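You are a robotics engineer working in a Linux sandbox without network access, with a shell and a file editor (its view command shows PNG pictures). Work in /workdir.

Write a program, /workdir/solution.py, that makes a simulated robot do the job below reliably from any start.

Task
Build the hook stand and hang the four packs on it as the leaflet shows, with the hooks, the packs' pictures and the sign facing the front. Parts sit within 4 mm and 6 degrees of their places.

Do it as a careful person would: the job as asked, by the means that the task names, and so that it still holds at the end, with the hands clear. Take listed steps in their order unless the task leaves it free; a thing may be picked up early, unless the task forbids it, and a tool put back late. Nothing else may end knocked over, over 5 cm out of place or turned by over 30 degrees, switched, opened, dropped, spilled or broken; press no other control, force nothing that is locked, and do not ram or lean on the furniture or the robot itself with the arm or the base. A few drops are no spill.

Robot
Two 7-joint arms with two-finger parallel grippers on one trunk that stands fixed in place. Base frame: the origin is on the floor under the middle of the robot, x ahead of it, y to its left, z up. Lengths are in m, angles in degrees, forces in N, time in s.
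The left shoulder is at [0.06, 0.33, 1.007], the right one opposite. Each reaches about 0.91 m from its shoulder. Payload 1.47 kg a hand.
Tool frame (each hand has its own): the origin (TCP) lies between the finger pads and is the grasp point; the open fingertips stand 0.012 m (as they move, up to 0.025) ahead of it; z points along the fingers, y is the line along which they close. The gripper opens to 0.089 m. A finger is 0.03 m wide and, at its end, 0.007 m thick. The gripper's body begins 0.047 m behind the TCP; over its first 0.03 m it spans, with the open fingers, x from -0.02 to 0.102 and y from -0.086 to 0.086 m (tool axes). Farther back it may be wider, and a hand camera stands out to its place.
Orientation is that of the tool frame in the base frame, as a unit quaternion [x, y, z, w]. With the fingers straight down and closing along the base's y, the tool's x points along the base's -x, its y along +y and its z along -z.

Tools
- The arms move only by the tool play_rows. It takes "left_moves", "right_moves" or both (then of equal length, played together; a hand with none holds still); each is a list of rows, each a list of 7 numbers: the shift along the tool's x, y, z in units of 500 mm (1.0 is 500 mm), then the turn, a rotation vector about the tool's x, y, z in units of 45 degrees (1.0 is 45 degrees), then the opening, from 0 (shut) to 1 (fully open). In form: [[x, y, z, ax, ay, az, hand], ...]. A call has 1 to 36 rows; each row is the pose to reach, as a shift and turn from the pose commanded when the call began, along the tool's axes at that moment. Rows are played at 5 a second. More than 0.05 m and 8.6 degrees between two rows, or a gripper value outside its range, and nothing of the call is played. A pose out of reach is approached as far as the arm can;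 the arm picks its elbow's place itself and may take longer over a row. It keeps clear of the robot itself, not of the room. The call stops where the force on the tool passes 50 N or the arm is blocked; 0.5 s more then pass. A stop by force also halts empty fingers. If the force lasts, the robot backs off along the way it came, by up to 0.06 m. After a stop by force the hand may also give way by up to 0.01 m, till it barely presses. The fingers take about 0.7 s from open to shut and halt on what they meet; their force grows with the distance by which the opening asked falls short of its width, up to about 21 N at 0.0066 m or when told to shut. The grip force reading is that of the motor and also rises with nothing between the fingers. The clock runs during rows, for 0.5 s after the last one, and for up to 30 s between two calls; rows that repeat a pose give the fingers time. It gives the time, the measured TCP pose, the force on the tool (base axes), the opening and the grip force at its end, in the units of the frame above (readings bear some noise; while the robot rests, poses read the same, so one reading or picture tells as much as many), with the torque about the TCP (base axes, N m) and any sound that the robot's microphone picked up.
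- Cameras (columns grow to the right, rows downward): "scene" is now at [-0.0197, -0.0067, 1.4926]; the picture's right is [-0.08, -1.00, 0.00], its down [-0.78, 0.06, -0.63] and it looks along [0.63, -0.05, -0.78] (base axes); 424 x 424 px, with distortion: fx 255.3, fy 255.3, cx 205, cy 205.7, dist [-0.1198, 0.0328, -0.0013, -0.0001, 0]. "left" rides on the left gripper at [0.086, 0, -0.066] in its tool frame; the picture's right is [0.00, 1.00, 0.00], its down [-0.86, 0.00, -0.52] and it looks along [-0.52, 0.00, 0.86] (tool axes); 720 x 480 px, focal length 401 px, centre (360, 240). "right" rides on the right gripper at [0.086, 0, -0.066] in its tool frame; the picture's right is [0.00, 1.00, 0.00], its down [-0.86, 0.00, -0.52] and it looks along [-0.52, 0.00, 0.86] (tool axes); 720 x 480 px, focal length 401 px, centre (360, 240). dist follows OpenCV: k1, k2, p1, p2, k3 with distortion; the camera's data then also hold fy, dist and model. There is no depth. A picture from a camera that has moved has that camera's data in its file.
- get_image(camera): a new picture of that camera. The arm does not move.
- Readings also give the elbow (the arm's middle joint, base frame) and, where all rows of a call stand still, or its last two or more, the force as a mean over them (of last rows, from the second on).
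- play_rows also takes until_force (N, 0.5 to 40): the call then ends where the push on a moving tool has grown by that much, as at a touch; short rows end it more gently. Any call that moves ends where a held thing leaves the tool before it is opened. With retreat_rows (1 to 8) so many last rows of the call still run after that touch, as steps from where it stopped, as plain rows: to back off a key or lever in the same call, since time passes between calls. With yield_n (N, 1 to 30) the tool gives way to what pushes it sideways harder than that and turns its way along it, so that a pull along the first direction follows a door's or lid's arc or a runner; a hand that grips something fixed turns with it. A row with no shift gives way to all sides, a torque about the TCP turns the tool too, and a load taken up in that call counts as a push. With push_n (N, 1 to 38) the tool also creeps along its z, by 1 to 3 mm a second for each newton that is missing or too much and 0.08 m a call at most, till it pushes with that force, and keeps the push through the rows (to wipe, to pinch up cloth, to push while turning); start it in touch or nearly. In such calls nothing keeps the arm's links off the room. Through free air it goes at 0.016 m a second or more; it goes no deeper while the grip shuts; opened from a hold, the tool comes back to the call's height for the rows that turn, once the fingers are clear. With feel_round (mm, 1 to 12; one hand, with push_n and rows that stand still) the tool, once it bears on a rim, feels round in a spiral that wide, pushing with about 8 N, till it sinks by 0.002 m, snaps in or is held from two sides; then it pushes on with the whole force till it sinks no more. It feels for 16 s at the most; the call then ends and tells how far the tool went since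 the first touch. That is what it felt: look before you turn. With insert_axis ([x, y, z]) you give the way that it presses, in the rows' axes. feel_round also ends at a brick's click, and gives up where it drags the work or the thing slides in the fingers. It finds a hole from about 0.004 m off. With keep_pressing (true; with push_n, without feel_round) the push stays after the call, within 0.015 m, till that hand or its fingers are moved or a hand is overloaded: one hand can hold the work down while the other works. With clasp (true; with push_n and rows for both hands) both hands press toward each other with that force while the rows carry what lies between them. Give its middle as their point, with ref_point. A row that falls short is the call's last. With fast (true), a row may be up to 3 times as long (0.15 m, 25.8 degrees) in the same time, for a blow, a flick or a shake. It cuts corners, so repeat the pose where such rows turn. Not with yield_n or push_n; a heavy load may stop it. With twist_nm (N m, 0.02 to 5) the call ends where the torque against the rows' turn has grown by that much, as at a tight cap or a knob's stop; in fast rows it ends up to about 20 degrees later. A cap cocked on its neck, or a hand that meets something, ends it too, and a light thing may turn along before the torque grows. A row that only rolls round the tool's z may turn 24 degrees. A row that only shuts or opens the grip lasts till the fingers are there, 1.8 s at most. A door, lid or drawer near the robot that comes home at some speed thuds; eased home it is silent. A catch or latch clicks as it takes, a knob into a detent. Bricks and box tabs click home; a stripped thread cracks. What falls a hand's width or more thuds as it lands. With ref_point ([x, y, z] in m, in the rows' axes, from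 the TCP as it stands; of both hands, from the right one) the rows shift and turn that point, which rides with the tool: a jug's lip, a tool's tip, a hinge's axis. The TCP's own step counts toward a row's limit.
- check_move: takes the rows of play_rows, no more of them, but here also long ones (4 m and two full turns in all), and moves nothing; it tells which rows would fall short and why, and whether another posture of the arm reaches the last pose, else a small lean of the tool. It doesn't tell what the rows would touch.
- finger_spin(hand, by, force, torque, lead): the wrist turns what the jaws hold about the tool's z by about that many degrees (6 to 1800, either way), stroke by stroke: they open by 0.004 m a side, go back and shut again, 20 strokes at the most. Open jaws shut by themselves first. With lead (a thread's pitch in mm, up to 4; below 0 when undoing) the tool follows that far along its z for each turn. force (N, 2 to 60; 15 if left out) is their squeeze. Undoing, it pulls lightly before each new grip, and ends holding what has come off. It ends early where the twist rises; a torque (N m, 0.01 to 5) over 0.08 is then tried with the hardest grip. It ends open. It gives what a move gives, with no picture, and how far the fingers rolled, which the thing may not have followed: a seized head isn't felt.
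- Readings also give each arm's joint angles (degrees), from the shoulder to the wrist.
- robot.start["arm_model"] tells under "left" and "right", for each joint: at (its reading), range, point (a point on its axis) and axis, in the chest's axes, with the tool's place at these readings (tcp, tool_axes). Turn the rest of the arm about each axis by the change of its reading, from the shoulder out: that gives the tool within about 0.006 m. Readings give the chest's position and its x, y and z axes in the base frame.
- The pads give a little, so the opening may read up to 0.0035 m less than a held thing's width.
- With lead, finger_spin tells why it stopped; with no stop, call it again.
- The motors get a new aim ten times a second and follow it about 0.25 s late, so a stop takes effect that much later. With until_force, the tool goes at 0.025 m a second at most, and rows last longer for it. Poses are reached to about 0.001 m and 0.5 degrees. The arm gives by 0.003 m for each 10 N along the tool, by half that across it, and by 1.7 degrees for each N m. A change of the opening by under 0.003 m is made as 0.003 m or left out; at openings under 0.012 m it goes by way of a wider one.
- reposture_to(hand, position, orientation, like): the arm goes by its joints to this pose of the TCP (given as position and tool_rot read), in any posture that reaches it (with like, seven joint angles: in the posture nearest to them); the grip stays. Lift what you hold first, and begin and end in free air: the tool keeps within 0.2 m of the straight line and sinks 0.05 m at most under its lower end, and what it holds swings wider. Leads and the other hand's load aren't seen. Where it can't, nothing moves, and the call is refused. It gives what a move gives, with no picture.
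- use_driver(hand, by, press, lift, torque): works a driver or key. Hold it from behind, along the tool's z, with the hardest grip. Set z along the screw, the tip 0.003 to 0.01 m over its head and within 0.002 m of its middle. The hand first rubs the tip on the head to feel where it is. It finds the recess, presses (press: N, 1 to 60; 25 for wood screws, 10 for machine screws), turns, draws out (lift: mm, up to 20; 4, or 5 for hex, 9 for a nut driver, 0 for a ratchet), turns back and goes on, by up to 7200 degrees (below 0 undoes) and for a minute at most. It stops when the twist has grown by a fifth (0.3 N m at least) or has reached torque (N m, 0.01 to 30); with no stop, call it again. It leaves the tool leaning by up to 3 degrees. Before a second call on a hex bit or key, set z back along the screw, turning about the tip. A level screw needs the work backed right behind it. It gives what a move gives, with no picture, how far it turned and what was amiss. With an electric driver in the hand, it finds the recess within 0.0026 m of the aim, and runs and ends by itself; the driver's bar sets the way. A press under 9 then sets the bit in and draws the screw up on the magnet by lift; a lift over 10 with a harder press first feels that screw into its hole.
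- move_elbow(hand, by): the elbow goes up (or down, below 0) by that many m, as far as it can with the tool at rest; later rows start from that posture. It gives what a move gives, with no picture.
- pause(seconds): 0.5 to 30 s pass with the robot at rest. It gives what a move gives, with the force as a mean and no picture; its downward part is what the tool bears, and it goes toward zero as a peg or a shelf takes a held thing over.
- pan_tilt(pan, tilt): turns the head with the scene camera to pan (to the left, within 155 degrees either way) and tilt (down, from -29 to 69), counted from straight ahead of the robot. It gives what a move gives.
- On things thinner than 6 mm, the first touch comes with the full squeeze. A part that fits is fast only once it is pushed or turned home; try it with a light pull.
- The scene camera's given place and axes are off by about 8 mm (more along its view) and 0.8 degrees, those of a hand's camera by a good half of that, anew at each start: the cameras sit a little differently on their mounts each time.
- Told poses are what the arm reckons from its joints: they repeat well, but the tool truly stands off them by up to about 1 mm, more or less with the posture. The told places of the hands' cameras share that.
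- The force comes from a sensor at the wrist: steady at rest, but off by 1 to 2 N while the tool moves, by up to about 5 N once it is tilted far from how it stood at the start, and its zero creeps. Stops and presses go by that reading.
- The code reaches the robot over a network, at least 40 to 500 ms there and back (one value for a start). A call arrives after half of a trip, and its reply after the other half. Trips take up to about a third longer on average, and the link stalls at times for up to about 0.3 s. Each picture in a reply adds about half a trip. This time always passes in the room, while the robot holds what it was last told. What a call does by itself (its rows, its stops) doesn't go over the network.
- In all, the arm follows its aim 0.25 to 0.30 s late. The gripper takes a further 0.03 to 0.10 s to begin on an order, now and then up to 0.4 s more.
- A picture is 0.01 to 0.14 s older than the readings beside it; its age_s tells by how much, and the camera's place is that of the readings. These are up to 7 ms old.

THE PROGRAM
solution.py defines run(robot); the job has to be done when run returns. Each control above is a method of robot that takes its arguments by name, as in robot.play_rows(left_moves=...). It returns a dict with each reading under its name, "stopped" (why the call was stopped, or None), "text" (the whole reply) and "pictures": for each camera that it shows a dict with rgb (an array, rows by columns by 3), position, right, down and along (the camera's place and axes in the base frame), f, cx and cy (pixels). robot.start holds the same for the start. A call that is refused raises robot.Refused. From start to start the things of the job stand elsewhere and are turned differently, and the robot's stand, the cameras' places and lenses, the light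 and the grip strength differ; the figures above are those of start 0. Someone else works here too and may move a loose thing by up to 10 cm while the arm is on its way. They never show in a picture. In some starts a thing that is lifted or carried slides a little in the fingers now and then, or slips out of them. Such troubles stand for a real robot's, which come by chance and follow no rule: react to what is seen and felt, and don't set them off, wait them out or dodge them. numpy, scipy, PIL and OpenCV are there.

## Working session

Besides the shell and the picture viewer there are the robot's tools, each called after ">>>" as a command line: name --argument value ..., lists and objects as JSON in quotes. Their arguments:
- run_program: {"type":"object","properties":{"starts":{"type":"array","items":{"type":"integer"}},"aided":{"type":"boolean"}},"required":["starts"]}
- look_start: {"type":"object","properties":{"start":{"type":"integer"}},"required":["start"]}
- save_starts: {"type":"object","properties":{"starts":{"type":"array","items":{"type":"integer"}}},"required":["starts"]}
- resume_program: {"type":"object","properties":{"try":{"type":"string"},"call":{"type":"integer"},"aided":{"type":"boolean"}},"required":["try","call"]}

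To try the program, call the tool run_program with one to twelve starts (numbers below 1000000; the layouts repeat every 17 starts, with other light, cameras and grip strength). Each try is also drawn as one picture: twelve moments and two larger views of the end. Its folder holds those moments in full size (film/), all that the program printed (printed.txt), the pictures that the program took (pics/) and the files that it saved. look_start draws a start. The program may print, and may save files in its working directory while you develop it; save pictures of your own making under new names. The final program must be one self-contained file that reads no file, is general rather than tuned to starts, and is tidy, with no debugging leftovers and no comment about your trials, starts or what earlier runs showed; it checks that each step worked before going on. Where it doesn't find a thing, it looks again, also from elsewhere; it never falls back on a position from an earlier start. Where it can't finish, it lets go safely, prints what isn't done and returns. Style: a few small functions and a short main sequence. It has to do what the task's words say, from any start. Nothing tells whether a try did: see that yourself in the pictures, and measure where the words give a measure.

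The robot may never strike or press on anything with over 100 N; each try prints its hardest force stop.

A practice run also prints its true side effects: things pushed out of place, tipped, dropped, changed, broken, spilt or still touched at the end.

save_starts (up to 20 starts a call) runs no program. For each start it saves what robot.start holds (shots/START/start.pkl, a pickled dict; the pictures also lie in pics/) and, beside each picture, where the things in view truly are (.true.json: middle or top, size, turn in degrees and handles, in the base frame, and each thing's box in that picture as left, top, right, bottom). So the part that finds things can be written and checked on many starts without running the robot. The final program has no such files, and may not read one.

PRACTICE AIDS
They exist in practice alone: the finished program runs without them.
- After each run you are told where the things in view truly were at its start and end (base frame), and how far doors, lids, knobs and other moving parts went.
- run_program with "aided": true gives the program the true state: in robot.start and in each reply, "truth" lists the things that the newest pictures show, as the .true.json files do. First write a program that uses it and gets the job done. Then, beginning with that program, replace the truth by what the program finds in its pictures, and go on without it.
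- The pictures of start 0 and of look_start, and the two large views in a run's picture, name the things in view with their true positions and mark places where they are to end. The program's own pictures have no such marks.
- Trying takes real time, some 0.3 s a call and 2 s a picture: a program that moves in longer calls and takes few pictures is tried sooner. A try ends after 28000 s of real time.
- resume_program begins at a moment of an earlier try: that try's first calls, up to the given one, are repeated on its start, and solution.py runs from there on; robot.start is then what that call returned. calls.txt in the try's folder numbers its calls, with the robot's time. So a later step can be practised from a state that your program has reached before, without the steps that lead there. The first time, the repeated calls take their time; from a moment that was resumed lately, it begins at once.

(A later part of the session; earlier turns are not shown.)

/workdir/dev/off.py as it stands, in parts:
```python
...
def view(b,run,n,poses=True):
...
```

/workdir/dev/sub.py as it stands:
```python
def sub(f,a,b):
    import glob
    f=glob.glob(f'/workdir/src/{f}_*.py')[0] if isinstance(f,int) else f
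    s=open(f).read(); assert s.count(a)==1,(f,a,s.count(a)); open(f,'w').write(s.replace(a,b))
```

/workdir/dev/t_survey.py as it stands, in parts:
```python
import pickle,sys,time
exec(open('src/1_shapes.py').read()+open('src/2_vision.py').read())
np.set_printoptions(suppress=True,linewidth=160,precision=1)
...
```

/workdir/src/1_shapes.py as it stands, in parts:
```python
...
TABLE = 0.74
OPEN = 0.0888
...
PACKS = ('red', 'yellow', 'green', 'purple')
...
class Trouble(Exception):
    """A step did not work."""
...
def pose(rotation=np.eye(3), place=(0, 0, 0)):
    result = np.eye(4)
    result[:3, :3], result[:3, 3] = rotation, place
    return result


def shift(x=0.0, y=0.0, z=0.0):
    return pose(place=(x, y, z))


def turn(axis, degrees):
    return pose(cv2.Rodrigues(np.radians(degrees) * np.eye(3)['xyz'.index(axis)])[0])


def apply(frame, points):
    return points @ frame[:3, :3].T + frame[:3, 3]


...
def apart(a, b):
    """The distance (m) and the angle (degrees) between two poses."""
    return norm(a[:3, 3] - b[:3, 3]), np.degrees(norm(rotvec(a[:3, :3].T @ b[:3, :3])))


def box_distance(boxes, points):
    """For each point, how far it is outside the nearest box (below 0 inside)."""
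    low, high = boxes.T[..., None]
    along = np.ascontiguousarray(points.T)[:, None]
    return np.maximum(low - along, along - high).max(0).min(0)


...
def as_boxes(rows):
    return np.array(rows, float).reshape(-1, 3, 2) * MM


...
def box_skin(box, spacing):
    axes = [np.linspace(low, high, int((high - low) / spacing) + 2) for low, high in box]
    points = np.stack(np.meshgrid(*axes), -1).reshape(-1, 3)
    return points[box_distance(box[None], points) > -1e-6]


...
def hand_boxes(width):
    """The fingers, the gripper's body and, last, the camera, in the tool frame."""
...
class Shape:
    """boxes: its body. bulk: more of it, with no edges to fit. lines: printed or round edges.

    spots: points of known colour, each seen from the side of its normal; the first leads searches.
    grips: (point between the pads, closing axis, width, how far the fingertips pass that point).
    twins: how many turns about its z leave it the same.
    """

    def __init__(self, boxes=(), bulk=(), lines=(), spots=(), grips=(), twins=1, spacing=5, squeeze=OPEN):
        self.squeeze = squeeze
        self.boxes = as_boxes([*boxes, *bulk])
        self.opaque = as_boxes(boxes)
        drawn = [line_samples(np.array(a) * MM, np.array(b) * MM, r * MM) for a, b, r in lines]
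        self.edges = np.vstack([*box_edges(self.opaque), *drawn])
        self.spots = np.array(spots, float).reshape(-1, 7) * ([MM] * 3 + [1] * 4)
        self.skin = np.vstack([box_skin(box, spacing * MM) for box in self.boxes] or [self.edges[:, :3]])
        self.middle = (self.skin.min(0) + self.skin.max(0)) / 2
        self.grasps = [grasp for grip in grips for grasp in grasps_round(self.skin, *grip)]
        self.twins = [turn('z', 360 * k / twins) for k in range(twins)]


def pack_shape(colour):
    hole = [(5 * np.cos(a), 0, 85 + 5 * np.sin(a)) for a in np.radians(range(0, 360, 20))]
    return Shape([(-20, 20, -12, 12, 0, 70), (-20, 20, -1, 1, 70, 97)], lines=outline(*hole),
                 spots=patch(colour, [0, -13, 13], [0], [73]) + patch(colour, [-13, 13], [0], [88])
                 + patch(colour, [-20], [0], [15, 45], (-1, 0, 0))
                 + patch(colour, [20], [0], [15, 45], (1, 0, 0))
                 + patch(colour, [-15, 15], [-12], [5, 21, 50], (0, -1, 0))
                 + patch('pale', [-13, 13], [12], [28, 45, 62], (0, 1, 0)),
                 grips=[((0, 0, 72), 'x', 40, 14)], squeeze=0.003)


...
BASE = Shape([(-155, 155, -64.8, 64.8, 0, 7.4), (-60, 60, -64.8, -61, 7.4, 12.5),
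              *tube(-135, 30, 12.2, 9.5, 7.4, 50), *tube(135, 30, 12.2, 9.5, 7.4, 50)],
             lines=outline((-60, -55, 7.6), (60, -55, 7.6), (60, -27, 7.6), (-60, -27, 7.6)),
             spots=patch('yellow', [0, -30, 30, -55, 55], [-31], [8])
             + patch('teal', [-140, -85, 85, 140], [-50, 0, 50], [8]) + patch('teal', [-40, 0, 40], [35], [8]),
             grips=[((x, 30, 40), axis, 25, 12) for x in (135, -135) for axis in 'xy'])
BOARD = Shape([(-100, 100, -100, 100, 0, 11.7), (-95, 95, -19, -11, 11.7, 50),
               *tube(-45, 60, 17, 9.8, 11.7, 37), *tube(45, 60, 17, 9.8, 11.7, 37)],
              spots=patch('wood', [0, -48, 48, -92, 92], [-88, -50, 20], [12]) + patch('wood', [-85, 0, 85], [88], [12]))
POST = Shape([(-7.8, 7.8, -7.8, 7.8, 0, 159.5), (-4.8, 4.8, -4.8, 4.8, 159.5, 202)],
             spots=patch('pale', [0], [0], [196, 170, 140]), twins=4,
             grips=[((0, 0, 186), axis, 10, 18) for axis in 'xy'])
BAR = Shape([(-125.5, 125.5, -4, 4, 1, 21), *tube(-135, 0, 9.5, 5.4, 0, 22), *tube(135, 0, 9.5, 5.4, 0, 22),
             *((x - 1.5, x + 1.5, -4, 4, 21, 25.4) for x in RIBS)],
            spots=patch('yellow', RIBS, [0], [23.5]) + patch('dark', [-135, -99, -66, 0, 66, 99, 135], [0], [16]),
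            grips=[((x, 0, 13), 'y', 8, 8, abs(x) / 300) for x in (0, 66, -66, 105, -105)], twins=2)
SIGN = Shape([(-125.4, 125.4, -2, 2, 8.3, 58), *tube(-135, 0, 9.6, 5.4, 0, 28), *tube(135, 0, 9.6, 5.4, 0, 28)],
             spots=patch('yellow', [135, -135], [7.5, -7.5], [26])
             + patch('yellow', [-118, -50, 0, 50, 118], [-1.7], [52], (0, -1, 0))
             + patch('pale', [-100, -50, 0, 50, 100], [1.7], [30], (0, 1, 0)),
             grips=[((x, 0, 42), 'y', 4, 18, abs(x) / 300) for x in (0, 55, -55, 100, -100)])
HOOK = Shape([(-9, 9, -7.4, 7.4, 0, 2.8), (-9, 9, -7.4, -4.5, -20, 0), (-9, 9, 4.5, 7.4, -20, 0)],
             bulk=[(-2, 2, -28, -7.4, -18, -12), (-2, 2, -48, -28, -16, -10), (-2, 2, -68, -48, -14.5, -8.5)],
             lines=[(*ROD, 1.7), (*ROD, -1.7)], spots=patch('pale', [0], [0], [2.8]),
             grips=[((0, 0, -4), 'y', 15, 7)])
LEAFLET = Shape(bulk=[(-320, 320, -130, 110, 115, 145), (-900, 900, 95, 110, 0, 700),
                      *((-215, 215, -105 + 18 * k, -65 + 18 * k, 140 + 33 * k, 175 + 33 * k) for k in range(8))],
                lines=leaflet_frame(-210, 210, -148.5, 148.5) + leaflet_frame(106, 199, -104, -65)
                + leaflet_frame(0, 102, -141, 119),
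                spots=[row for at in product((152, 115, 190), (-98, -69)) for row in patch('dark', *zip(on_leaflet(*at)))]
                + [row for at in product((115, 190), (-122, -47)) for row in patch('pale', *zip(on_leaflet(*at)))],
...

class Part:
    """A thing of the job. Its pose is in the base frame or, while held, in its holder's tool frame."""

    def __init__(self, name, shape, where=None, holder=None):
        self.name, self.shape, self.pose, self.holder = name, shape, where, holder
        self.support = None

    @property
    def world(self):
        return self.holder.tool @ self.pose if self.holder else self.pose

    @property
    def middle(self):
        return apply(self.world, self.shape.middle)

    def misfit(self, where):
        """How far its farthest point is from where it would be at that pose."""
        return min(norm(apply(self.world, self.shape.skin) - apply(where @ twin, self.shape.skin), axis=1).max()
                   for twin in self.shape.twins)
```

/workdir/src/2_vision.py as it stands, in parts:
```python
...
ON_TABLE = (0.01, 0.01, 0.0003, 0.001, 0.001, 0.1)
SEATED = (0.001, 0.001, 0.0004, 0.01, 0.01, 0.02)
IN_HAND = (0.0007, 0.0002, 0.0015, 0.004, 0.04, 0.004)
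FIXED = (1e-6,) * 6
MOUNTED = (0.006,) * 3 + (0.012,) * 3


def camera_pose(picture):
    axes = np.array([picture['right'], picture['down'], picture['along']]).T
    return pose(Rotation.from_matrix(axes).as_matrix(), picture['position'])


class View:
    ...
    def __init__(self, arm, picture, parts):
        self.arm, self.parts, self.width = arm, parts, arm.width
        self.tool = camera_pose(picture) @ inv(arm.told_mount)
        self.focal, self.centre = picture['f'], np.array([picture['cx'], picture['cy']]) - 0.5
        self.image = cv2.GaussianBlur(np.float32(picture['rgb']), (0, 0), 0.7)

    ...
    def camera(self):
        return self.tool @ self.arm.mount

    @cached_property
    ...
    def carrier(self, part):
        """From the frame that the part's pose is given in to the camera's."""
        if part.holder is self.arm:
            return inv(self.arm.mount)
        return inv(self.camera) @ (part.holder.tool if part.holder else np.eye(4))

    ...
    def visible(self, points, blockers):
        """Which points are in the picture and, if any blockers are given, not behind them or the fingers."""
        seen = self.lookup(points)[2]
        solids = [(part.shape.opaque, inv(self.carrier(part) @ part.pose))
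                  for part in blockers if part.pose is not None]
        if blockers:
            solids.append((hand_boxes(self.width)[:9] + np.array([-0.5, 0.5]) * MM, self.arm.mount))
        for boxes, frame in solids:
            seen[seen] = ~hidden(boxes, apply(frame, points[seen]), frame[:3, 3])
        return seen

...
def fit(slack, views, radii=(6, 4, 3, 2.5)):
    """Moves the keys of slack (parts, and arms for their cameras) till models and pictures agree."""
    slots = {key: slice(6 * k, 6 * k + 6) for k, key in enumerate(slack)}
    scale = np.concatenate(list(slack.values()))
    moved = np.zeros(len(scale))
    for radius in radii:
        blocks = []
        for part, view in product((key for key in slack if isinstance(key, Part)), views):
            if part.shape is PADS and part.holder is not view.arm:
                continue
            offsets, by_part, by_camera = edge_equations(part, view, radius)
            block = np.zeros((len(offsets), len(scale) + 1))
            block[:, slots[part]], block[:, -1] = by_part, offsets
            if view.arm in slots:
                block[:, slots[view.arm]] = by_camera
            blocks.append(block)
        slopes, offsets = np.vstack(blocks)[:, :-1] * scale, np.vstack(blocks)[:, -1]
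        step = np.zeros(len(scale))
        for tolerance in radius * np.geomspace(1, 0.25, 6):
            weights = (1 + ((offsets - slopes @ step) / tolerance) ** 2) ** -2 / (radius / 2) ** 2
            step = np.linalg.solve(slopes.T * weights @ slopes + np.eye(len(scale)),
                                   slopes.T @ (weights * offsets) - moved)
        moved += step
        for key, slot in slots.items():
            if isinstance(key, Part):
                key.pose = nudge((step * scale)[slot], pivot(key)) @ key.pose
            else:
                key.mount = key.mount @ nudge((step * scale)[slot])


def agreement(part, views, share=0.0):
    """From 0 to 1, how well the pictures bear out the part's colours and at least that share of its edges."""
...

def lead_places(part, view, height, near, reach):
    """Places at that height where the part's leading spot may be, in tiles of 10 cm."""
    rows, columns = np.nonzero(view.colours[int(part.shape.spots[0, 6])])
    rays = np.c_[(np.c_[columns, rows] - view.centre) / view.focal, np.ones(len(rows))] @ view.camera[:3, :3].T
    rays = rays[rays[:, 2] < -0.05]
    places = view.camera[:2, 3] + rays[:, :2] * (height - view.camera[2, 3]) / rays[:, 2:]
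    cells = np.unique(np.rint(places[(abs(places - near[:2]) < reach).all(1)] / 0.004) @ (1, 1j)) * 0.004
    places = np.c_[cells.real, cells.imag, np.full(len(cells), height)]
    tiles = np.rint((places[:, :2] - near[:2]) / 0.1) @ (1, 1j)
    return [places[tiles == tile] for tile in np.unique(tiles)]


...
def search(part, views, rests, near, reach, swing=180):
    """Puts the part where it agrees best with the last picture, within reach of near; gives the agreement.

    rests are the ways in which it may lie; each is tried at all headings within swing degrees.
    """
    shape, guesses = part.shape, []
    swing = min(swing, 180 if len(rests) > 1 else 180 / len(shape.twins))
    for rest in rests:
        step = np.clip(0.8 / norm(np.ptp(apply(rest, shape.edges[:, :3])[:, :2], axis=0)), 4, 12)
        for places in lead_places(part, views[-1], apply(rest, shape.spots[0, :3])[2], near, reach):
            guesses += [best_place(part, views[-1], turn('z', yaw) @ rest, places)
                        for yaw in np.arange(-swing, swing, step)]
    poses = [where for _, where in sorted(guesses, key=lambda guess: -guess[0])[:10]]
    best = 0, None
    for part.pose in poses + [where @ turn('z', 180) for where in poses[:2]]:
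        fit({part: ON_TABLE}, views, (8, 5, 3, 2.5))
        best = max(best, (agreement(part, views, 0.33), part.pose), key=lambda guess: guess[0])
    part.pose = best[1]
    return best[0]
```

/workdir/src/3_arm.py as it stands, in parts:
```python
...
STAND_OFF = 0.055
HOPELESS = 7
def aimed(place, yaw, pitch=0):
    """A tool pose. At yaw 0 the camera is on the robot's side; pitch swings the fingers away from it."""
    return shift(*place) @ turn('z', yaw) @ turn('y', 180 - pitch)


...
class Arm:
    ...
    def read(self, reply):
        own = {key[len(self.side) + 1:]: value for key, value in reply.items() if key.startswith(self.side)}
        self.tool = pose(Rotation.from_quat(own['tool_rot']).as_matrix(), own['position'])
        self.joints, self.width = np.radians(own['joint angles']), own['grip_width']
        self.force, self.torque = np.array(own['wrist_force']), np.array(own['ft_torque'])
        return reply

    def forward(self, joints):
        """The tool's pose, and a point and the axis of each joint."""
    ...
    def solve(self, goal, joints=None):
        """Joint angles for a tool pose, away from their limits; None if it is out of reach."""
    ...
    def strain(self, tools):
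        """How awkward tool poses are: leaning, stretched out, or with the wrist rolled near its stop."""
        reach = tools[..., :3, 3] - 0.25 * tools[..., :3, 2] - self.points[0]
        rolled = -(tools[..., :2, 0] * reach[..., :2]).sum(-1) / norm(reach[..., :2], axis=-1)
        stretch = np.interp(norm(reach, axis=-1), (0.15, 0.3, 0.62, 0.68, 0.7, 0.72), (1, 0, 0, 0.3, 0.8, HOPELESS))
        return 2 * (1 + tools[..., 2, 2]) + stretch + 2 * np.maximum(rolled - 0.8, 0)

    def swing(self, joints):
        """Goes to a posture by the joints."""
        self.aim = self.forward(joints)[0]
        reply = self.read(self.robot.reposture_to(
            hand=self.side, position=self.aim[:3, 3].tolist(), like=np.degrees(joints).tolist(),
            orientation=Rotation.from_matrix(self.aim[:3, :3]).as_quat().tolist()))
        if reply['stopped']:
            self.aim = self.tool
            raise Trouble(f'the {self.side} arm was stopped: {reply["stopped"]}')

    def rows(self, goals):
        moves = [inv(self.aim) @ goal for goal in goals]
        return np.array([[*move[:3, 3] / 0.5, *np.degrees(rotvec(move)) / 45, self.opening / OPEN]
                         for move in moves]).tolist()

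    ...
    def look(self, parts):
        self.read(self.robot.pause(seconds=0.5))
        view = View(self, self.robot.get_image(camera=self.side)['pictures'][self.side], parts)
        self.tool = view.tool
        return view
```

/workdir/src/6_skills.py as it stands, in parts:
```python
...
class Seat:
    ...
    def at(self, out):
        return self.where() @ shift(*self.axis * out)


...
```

```bash
cd /workdir && cp -r src tmp/src_v1 && cat > tmp/e.py <<'E'
import sys; sys.path.insert(0,'dev')
from sub import sub
# ---- shapes
sub(1,'''    grips: (point between the pads, closing axis, width, how far the fingertips pass that point).
    twins: how many turns about its z leave it the same.
    """

    def __init__(self, boxes=(), bulk=(), lines=(), spots=(), grips=(), twins=1, spacing=5, squeeze=OPEN):
''','''    grips: (point between the pads, closing axis, width, how far the fingertips pass that point, cost).
    rests: the ways in which it can lie on the table, as turns about y and then x, the proper one first.
    twins: how many turns about its z leave it the same. squeeze: how far under its width the jaws are sent.
    """

    def __init__(self, boxes=(), bulk=(), lines=(), spots=(), grips=(), rests=((0, 0),), twins=1, spacing=5,
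                 squeeze=OPEN):
''')
sub(1,'''        self.grasps = [''','''        self.size = norm(np.ptp(self.skin, axis=0))
        turns = [turn('x', x) @ turn('y', y) for y, x in rests]
        self.rests = [shift(z=TABLE - apply(turned, self.skin)[:, 2].min()) @ turned for turned in turns]
        self.grasps = [''')
sub(1,"""grips=[((0, 0, 72), 'x', 40, 14)], squeeze=0.003)""","""grips=[((0, 0, 72), 'x', 40, 14), *low_grips((0, 0, 55), 'x', 40), *low_grips((0, 0, 55), 'y', 24),
                        ((0, 0, 72), 'y', 24, 14, 2)],
                 rests=[(0, 0), (0, 90), (0, -90), (90, 0), (-90, 0)], squeeze=0.003)""")
sub(1,"def pack_shape(",'''def low_grips(point, axis, width):
    """Grips for a thing that has fallen over, where the table keeps slanted fingers from going far."""
    return [(point, axis, width, past, 1.5 - past / 10) for past in (8, 3, -2, -7)]


def pack_shape(''')
sub(1,"""             grips=[((0, 0, 186), axis, 10, 18) for axis in 'xy'])""","""             grips=[grip for axis in 'xy' for grip in (((0, 0, 186), axis, 10, 18), *low_grips((0, 0, 135), axis, 15.6))],
             rests=[(0, 0), (0, 90)])""")
sub(1,"""abs(x) / 300) for x in (0, 66, -66, 105, -105)], twins=2)""","""abs(x) / 150) for x in (0, 66, -66, 105, -105)],
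            rests=[(0, 0), (0, 90)], twins=2)""")
sub(1,"""abs(x) / 300) for x in (0, 55, -55, 100, -100)])""","""abs(x) / 150) for x in (0, 55, -55, 100, -100)],
             rests=[(0, 0), (0, 90), (0, -90), (0, 104), (0, -104)])""")
sub(1,"""grips=[((0, 0, -4), 'y', 15, 7)])""","""grips=[((0, 0, -4), 'y', 15, 7), *low_grips((0, 0, -6), 'y', 15), *low_grips((0, 0, -9), 'x', 18)],
             rests=[(0, 7), (90, 6), (-90, 6), (180, 11), (0, -90)])""")
s=open('src/1_shapes.py').read()
s=s[:s.index('class Part:')]+'''class Part:
    """A thing of the job. Its pose is in the frame of the hand that holds it, of its support or of the robot."""

    def __init__(self, name, shape, where=None, holder=None):
        self.name, self.shape, self.pose, self.holder = name, shape, where, holder
        self.support = self.grasp = None

    @property
    def frame(self):
        return self.holder.tool if self.holder else self.support.pose if self.support else np.eye(4)

    @property
    def world(self):
        return self.frame @ self.pose

    @property
    def middle(self):
        return apply(self.world, self.shape.middle)

    def settle(self, where, support=None):
        self.holder, self.support = None, support
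        self.pose = inv(self.frame) @ where

    def misfit(self, where):
        """How far its middle is from where it would be at that pose (m), and how far it is turned (degrees)."""
        return (norm(self.middle - apply(where, self.shape.middle)),
                min(apart(self.world, where @ twin)[1] for twin in self.shape.twins))
'''
open('src/1_shapes.py','w').write(s)
# ---- vision
sub(2,"IN_HAND = (0.0007, 0.0002, 0.0015, 0.004, 0.04, 0.004)","FALLEN = (0.005, 0.005, 0.002, 0.05, 0.05, 0.1)\nIN_HAND = (0.001, 0.0002, 0.002, 0.004, 0.04, 0.004)")
sub(2,"MOUNTED = (0.006,) * 3 + (0.012,) * 3","MOUNTED = (0.006,) * 3 + (0.012,) * 3\nSWAYING = (0.001,) * 3 + (0.003,) * 3")
sub(2,"self.tool = camera_pose(picture) @ inv(arm.told_mount)","self.tool, self.mount = camera_pose(picture) @ inv(arm.told_mount), np.eye(4)")
sub(2,"return self.tool @ self.arm.mount\n","return self.tool @ self.arm.mount @ self.mount\n")
sub(2,'''        if part.holder is self.arm:
            return inv(self.arm.mount)
        return inv(self.camera) @ (part.holder.tool if part.holder else np.eye(4))''','''        return inv(self.arm.mount) if part.holder is self.arm else inv(self.camera) @ part.frame''')
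sub(2,'''        if blockers:
            solids.append(''','''        solids += [(hand_boxes(part.holder.width), inv(self.carrier(part)))
                   for part in blockers if part.holder not in (None, self.arm)]
        if blockers:
            solids.append(''')
sub(2,"(parts, and arms for their cameras)","(parts, and arms or views for their cameras)")
sub(2,'''            if view.arm in slots:
                block[:, slots[view.arm]] = by_camera''','''            for owner in slots.keys() & {view, view.arm}:
                block[:, slots[owner]] = by_camera''')
sub(2,"def lead_places(",'''def best_fit(part, views, slack, starts, share=0.0):
    """Fits the part from each of the poses, the likeliest first, and keeps the best; gives its agreement."""
    best = 0, part.pose
    for part.pose in starts:
        fit({part: slack}, views, (8, 5, 3, 2.5))
        score = agreement(part, views, share)
        if score > best[0] + 0.02:
            best = score, part.pose
    part.pose = best[1]
    return best[0]


def lead_places(''')
sub(2,'''    best = 0, None
    for part.pose in poses + [where @ turn('z', 180) for where in poses[:2]]:
        fit({part: ON_TABLE}, views, (8, 5, 3, 2.5))
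        best = max(best, (agreement(part, views, 0.33), part.pose), key=lambda guess: guess[0])
    part.pose = best[1]
    return best[0]''','''    return best_fit(part, views, ON_TABLE, poses + [where @ turn('z', 180) for where in poses[:2]], 0.33)''')
# ---- arm
s=open('src/3_arm.py').read()
a,b=s.index('    def swing('),s.index('    def rows(')
s=s[:a]+'''    def swing(self, joints, splits=3):
        """Goes to a posture by the joints, in shorter swings if the robot refuses the whole one."""
        goal = self.forward(joints)[0]
        try:
            reply = self.read(self.robot.reposture_to(
                hand=self.side, position=goal[:3, 3].tolist(), like=np.degrees(joints).tolist(),
                orientation=Rotation.from_matrix(goal[:3, :3]).as_quat().tolist()))
        except self.robot.Refused as refusal:
            if not splits:
                raise Trouble(f'the {self.side} arm does not get there: {refusal}') from refusal
            for posture in ((self.joints + joints) / 2, joints):
                self.swing(posture, splits - 1)
            return
        self.aim = self.tool if reply['stopped'] else goal
        if reply['stopped']:
            raise Trouble(f'the {self.side} arm was {reply["stopped"]}')

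'''+s[b:]
open('src/3_arm.py','w').write(s)
E
python3 tmp/e.py && cat > src/4_bench.py <<'E'


FOREARM = as_boxes([(-60, 360, -95, 95, -60, 60)])
WRIST = as_boxes([(-55, 55, -55, 55, -300, -190)])
LEVERS = np.array([0.7, 0.6, 0.5, 0.4, 0.3, 0.3, 0.2])
NOTHING = np.zeros((0, 3))
SPARE = 0.014
TIGHT = 0.0015

Plan = namedtuple('Plan', 'cost arm grasp seat twin')


def gap(boxes, frame, points=NOTHING):
    """How far the boxes, placed at frame, are from the points and the table, up to 5 cm."""
    local = apply(inv(frame), points)
    for axis in (2, 1, 0):
        local = local[(local[:, axis] > boxes[:, axis].min() - 0.05) & (local[:, axis] < boxes[:, axis].max() + 0.05)]
    lowest = (boxes * frame[2, :3, None]).min(2).sum(1).min() + frame[2, 3]
    return min(lowest - TABLE, box_distance(boxes, local).min(initial=0.05))


def hand_fits(tools, width, points=NOTHING):
    """Whether the hand, shut or just open, can come along these tool poses to the last one, and leave it backward."""
    opened, last = hand_boxes(width + SPARE), tools[-1]
    return (last[2, 2] < 0.1 and gap(hand_boxes(width), last) > TIGHT
            and all(gap(opened, tool, points) > TIGHT for tool in (*tools[::-1], last @ shift(z=-STAND_OFF / 2)))
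            and gap(opened, last @ shift(z=-STAND_OFF), points) > 0.008)


def can_work(arm, tools, width, points):
    """Whether the hand fits along these tool poses and the arm reaches them in one posture."""
    if not hand_fits(tools, width, points):
        return False
    joints = None
    for tool in (tools[-1] @ shift(z=-STAND_OFF), *tools):
        before, joints = joints, arm.solve(tool)
        if joints is None or (before is not None and abs(joints - before).max() > 0.8):
            return False
    return True


class Bench:
    """The arms and the things, and how an arm gets about among them."""

    def __init__(self, robot):
        self.arms = Arm(robot, 'left'), Arm(robot, 'right')
        self.leaflet, self.base, self.board = Part('leaflet', LEAFLET), Part('base', BASE), Part('board', BOARD)
        self.bar, self.sign = Part('cross bar', BAR), Part('sign', SIGN)
        self.posts = [Part(f'post {k + 1}', POST) for k in range(2)]
        self.hooks = [Part(f'hook {k + 1}', HOOK) for k in range(4)]
        self.packs = [Part(f'{colour} pack', pack_shape(colour)) for colour in PACKS]
        self.parts = [self.base, self.board, self.bar, self.sign, *self.packs, *self.posts, *self.hooks, self.leaflet]

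    def other(self, arm):
        return self.arms[arm is self.arms[0]]

    def load(self, arm):
        return [part for part in self.parts if part.holder is arm]

    def nearer(self, point):
        """The free arm that is nearer to the point."""
        return min(self.arms, key=lambda arm: norm(arm.points[0] - point) + 9 * len(self.load(arm)))

    def skins(self, *but):
        """Points on all things that are not in a hand."""
        return np.vstack([NOTHING] + [apply(part.world, part.shape.skin) for part in self.parts
                                      if part.pose is not None and not part.holder and part not in but])

    def solids(self, arm, joints):
        """The boxes of the arm, so posed, and of its load, each set with its frame."""
        tool, places, axes = arm.forward(joints)
        along = axes[4] * arm.outward
        return [(hand_boxes(arm.width), tool), (WRIST, tool),
                (FOREARM, pose(np.c_[along, axes[5], np.cross(along, axes[5])], places[4])),
                *((part.shape.boxes, tool @ part.pose) for part in self.load(arm))]

    def obstacles(self, arm):
        """Points on all things and, with room to spare, round the other arm."""
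        other = self.other(arm)
        return np.vstack([self.skins()] + [apply(frame, box_skin(box + (-0.04, 0.04), 0.025))
                                           for boxes, frame in self.solids(other, other.joints) for box in boxes])

    def room(self, arm, joints, points):
        return min(gap(boxes, frame, points) for boxes, frame in self.solids(arm, joints))

    def is_clear(self, arm, start, end, points):
        """Whether a swing keeps well off all things, or is nearer only while it leaves or nears a tighter end."""
        length = abs(end - start) @ LEVERS + 1e-6
        first, last = (self.room(arm, joints, points) - 0.003 for joints in (start, end))
        done = 0
        while done < length:
            room = self.room(arm, start + (end - start) * done / length, points)
            if room < min(0.025, first + 0.05 * done, last + 0.05 * (length - done)):
                return False
            done += max(room, 0.008)
        return True

    def route(self, arm, joints):
        """Postures that lead to the given one. Ways grow up and back from both ends till two can be joined."""
        points, random = self.obstacles(arm), np.random.default_rng(0)
        outs, ins = [[arm.joints]], [[joints]]
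        for count in range(300):
            if self.is_clear(arm, outs[-1][-1], ins[-1][-1], points):
                path = outs[-1] + ins[-1][::-1]
                for k in range(len(path) - 2, 0, -1):
                    if self.is_clear(arm, path[k - 1], path[k + 1], points):
                        del path[k]
                return path[1:]
            for ways in (outs, ins):
                way = ways[-1 if count < 4 else random.integers(len(ways))]
                step = shift(*random.normal((-0.01, 0, 0.05), min(0.004 * count, 0.05)))
                via = arm.solve(step @ arm.forward(way[-1])[0], way[-1])
                if via is not None and self.room(arm, via, points) > 0.015 and self.is_clear(arm, way[-1], via, points):
                    ways.append(way + [via])
        raise Trouble(f'the {arm.side} arm has no clear way')

    def go(self, arm, goal):
        joints = arm.solve(goal)
        if joints is None:
            raise Trouble(f'the {arm.side} arm does not reach')
        if np.greater(apart(arm.tool, goal), (0.005, 2)).any():
            for posture in self.route(arm, joints):
                arm.swing(posture)

    def park(self, arm):
        self.go(arm, aimed((0.3, 0.55 * arm.outward, 1.1), 180))

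    def travel(self, arm, goal):
        """Takes the arm to a tool pose, after getting the other one out of its way if that is idle."""
        if not self.load(self.other(arm)):
            self.park(self.other(arm))
        self.go(arm, goal)

    def on_table(self, points, margin=0.03):
        """Which points are within the table, which stands in front of the leaflet."""
        local = apply(inv(self.leaflet.pose), points)
        return (abs(local[..., 0]) < 0.69 - margin) & (local[..., 1] > margin - 0.61)

    def plan(self, part, seats):
        """The handiest way to carry the part to one of the seats, which are all level alike; None if there is none."""
        start, points = part.world, self.skins(part)
        arms = [part.holder] if part.holder else self.arms
        grasps = [part.grasp._replace(tool=inv(part.pose))] if part.holder else [
            grasp for grasp in part.shape.grasps
            if hand_fits([start @ grasp.entry], grasp.width) and hand_fits([seats[0].at(0) @ grasp.tool], grasp.width)]
        if not grasps:
            return None
        tools, entries, _, costs = map(np.array, zip(*grasps))
        goals = list(product(seats, part.shape.twins))
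        picks, puts = start @ entries, np.array([seat.at(0) @ twin @ tools for seat, twin in goals])
        costs = costs + [[seat.cost] for seat, _ in goals] - 0.04 * (picks[..., :3, 0] * puts[..., :3, 0]).sum(-1)
        totals = np.array([costs + arm.strain(picks) * (not part.holder) + arm.strain(puts) for arm in arms])

        @lru_cache(maxsize=None)
        def can_pick(a, g):
            way = [seats[0].way_out(part) @ entries[g], picks[g]]
            return part.holder or can_work(arms[a], way, grasps[g].width, points)

        for _ in range(4000):
            a, s, g = np.unravel_index(totals.argmin(), totals.shape)
            seat, twin = goals[s]
            if totals[a, s, g] > HOPELESS:
                break
            if not can_pick(a, g):
                totals[a, :, g] = np.inf
            elif can_work(arms[a], [seat.at(seat.hover) @ twin @ tools[g], puts[s, g]], grasps[g].width - 0.004, points):
                return Plan(totals[a, s, g], arms[a], grasps[g], seat, twin)
            totals[a, s, g] = np.inf
        return None

    def inspect(self, arm, point, distance, suits=lambda sight: True):
        """A picture of the point from the handiest line of sight that suits; None if the camera gets to none."""
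        points, options = self.obstacles(arm), []
        aim = apply(arm.mount, distance * np.array([0, -0.1, 1]))
        for yaw, pitch in product(range(0, 360, 20), (-20, 0, 20, 40)):
            tool = aimed(point, yaw, pitch) @ shift(*-aim)
            if suits((point - (tool @ arm.mount)[:3, 3]) / distance):
                options.append((arm.strain(tool) + 0.002 * apart(tool, arm.tool)[1], tool))
        for _, tool in sorted(options, key=lambda option: option[0]):
            joints = arm.solve(tool)
            if joints is not None and self.room(arm, joints, points) > 0.025:
                self.travel(arm, tool)
                return arm.look(self.parts)
        return None

    def look_about(self, arm, point, distance, steep=0.0):
        """Pictures of the point, each from another side."""
        sights = []
        while view := self.inspect(arm, point, distance, lambda sight: sight[2] < -steep and all(
                norm(sight - before) > 0.6 for before in sights)):
            sights.append((point - view.camera[:3, 3]) / distance)
            yield view
E
python3 --version
```

```text
Python 3.13.15
```

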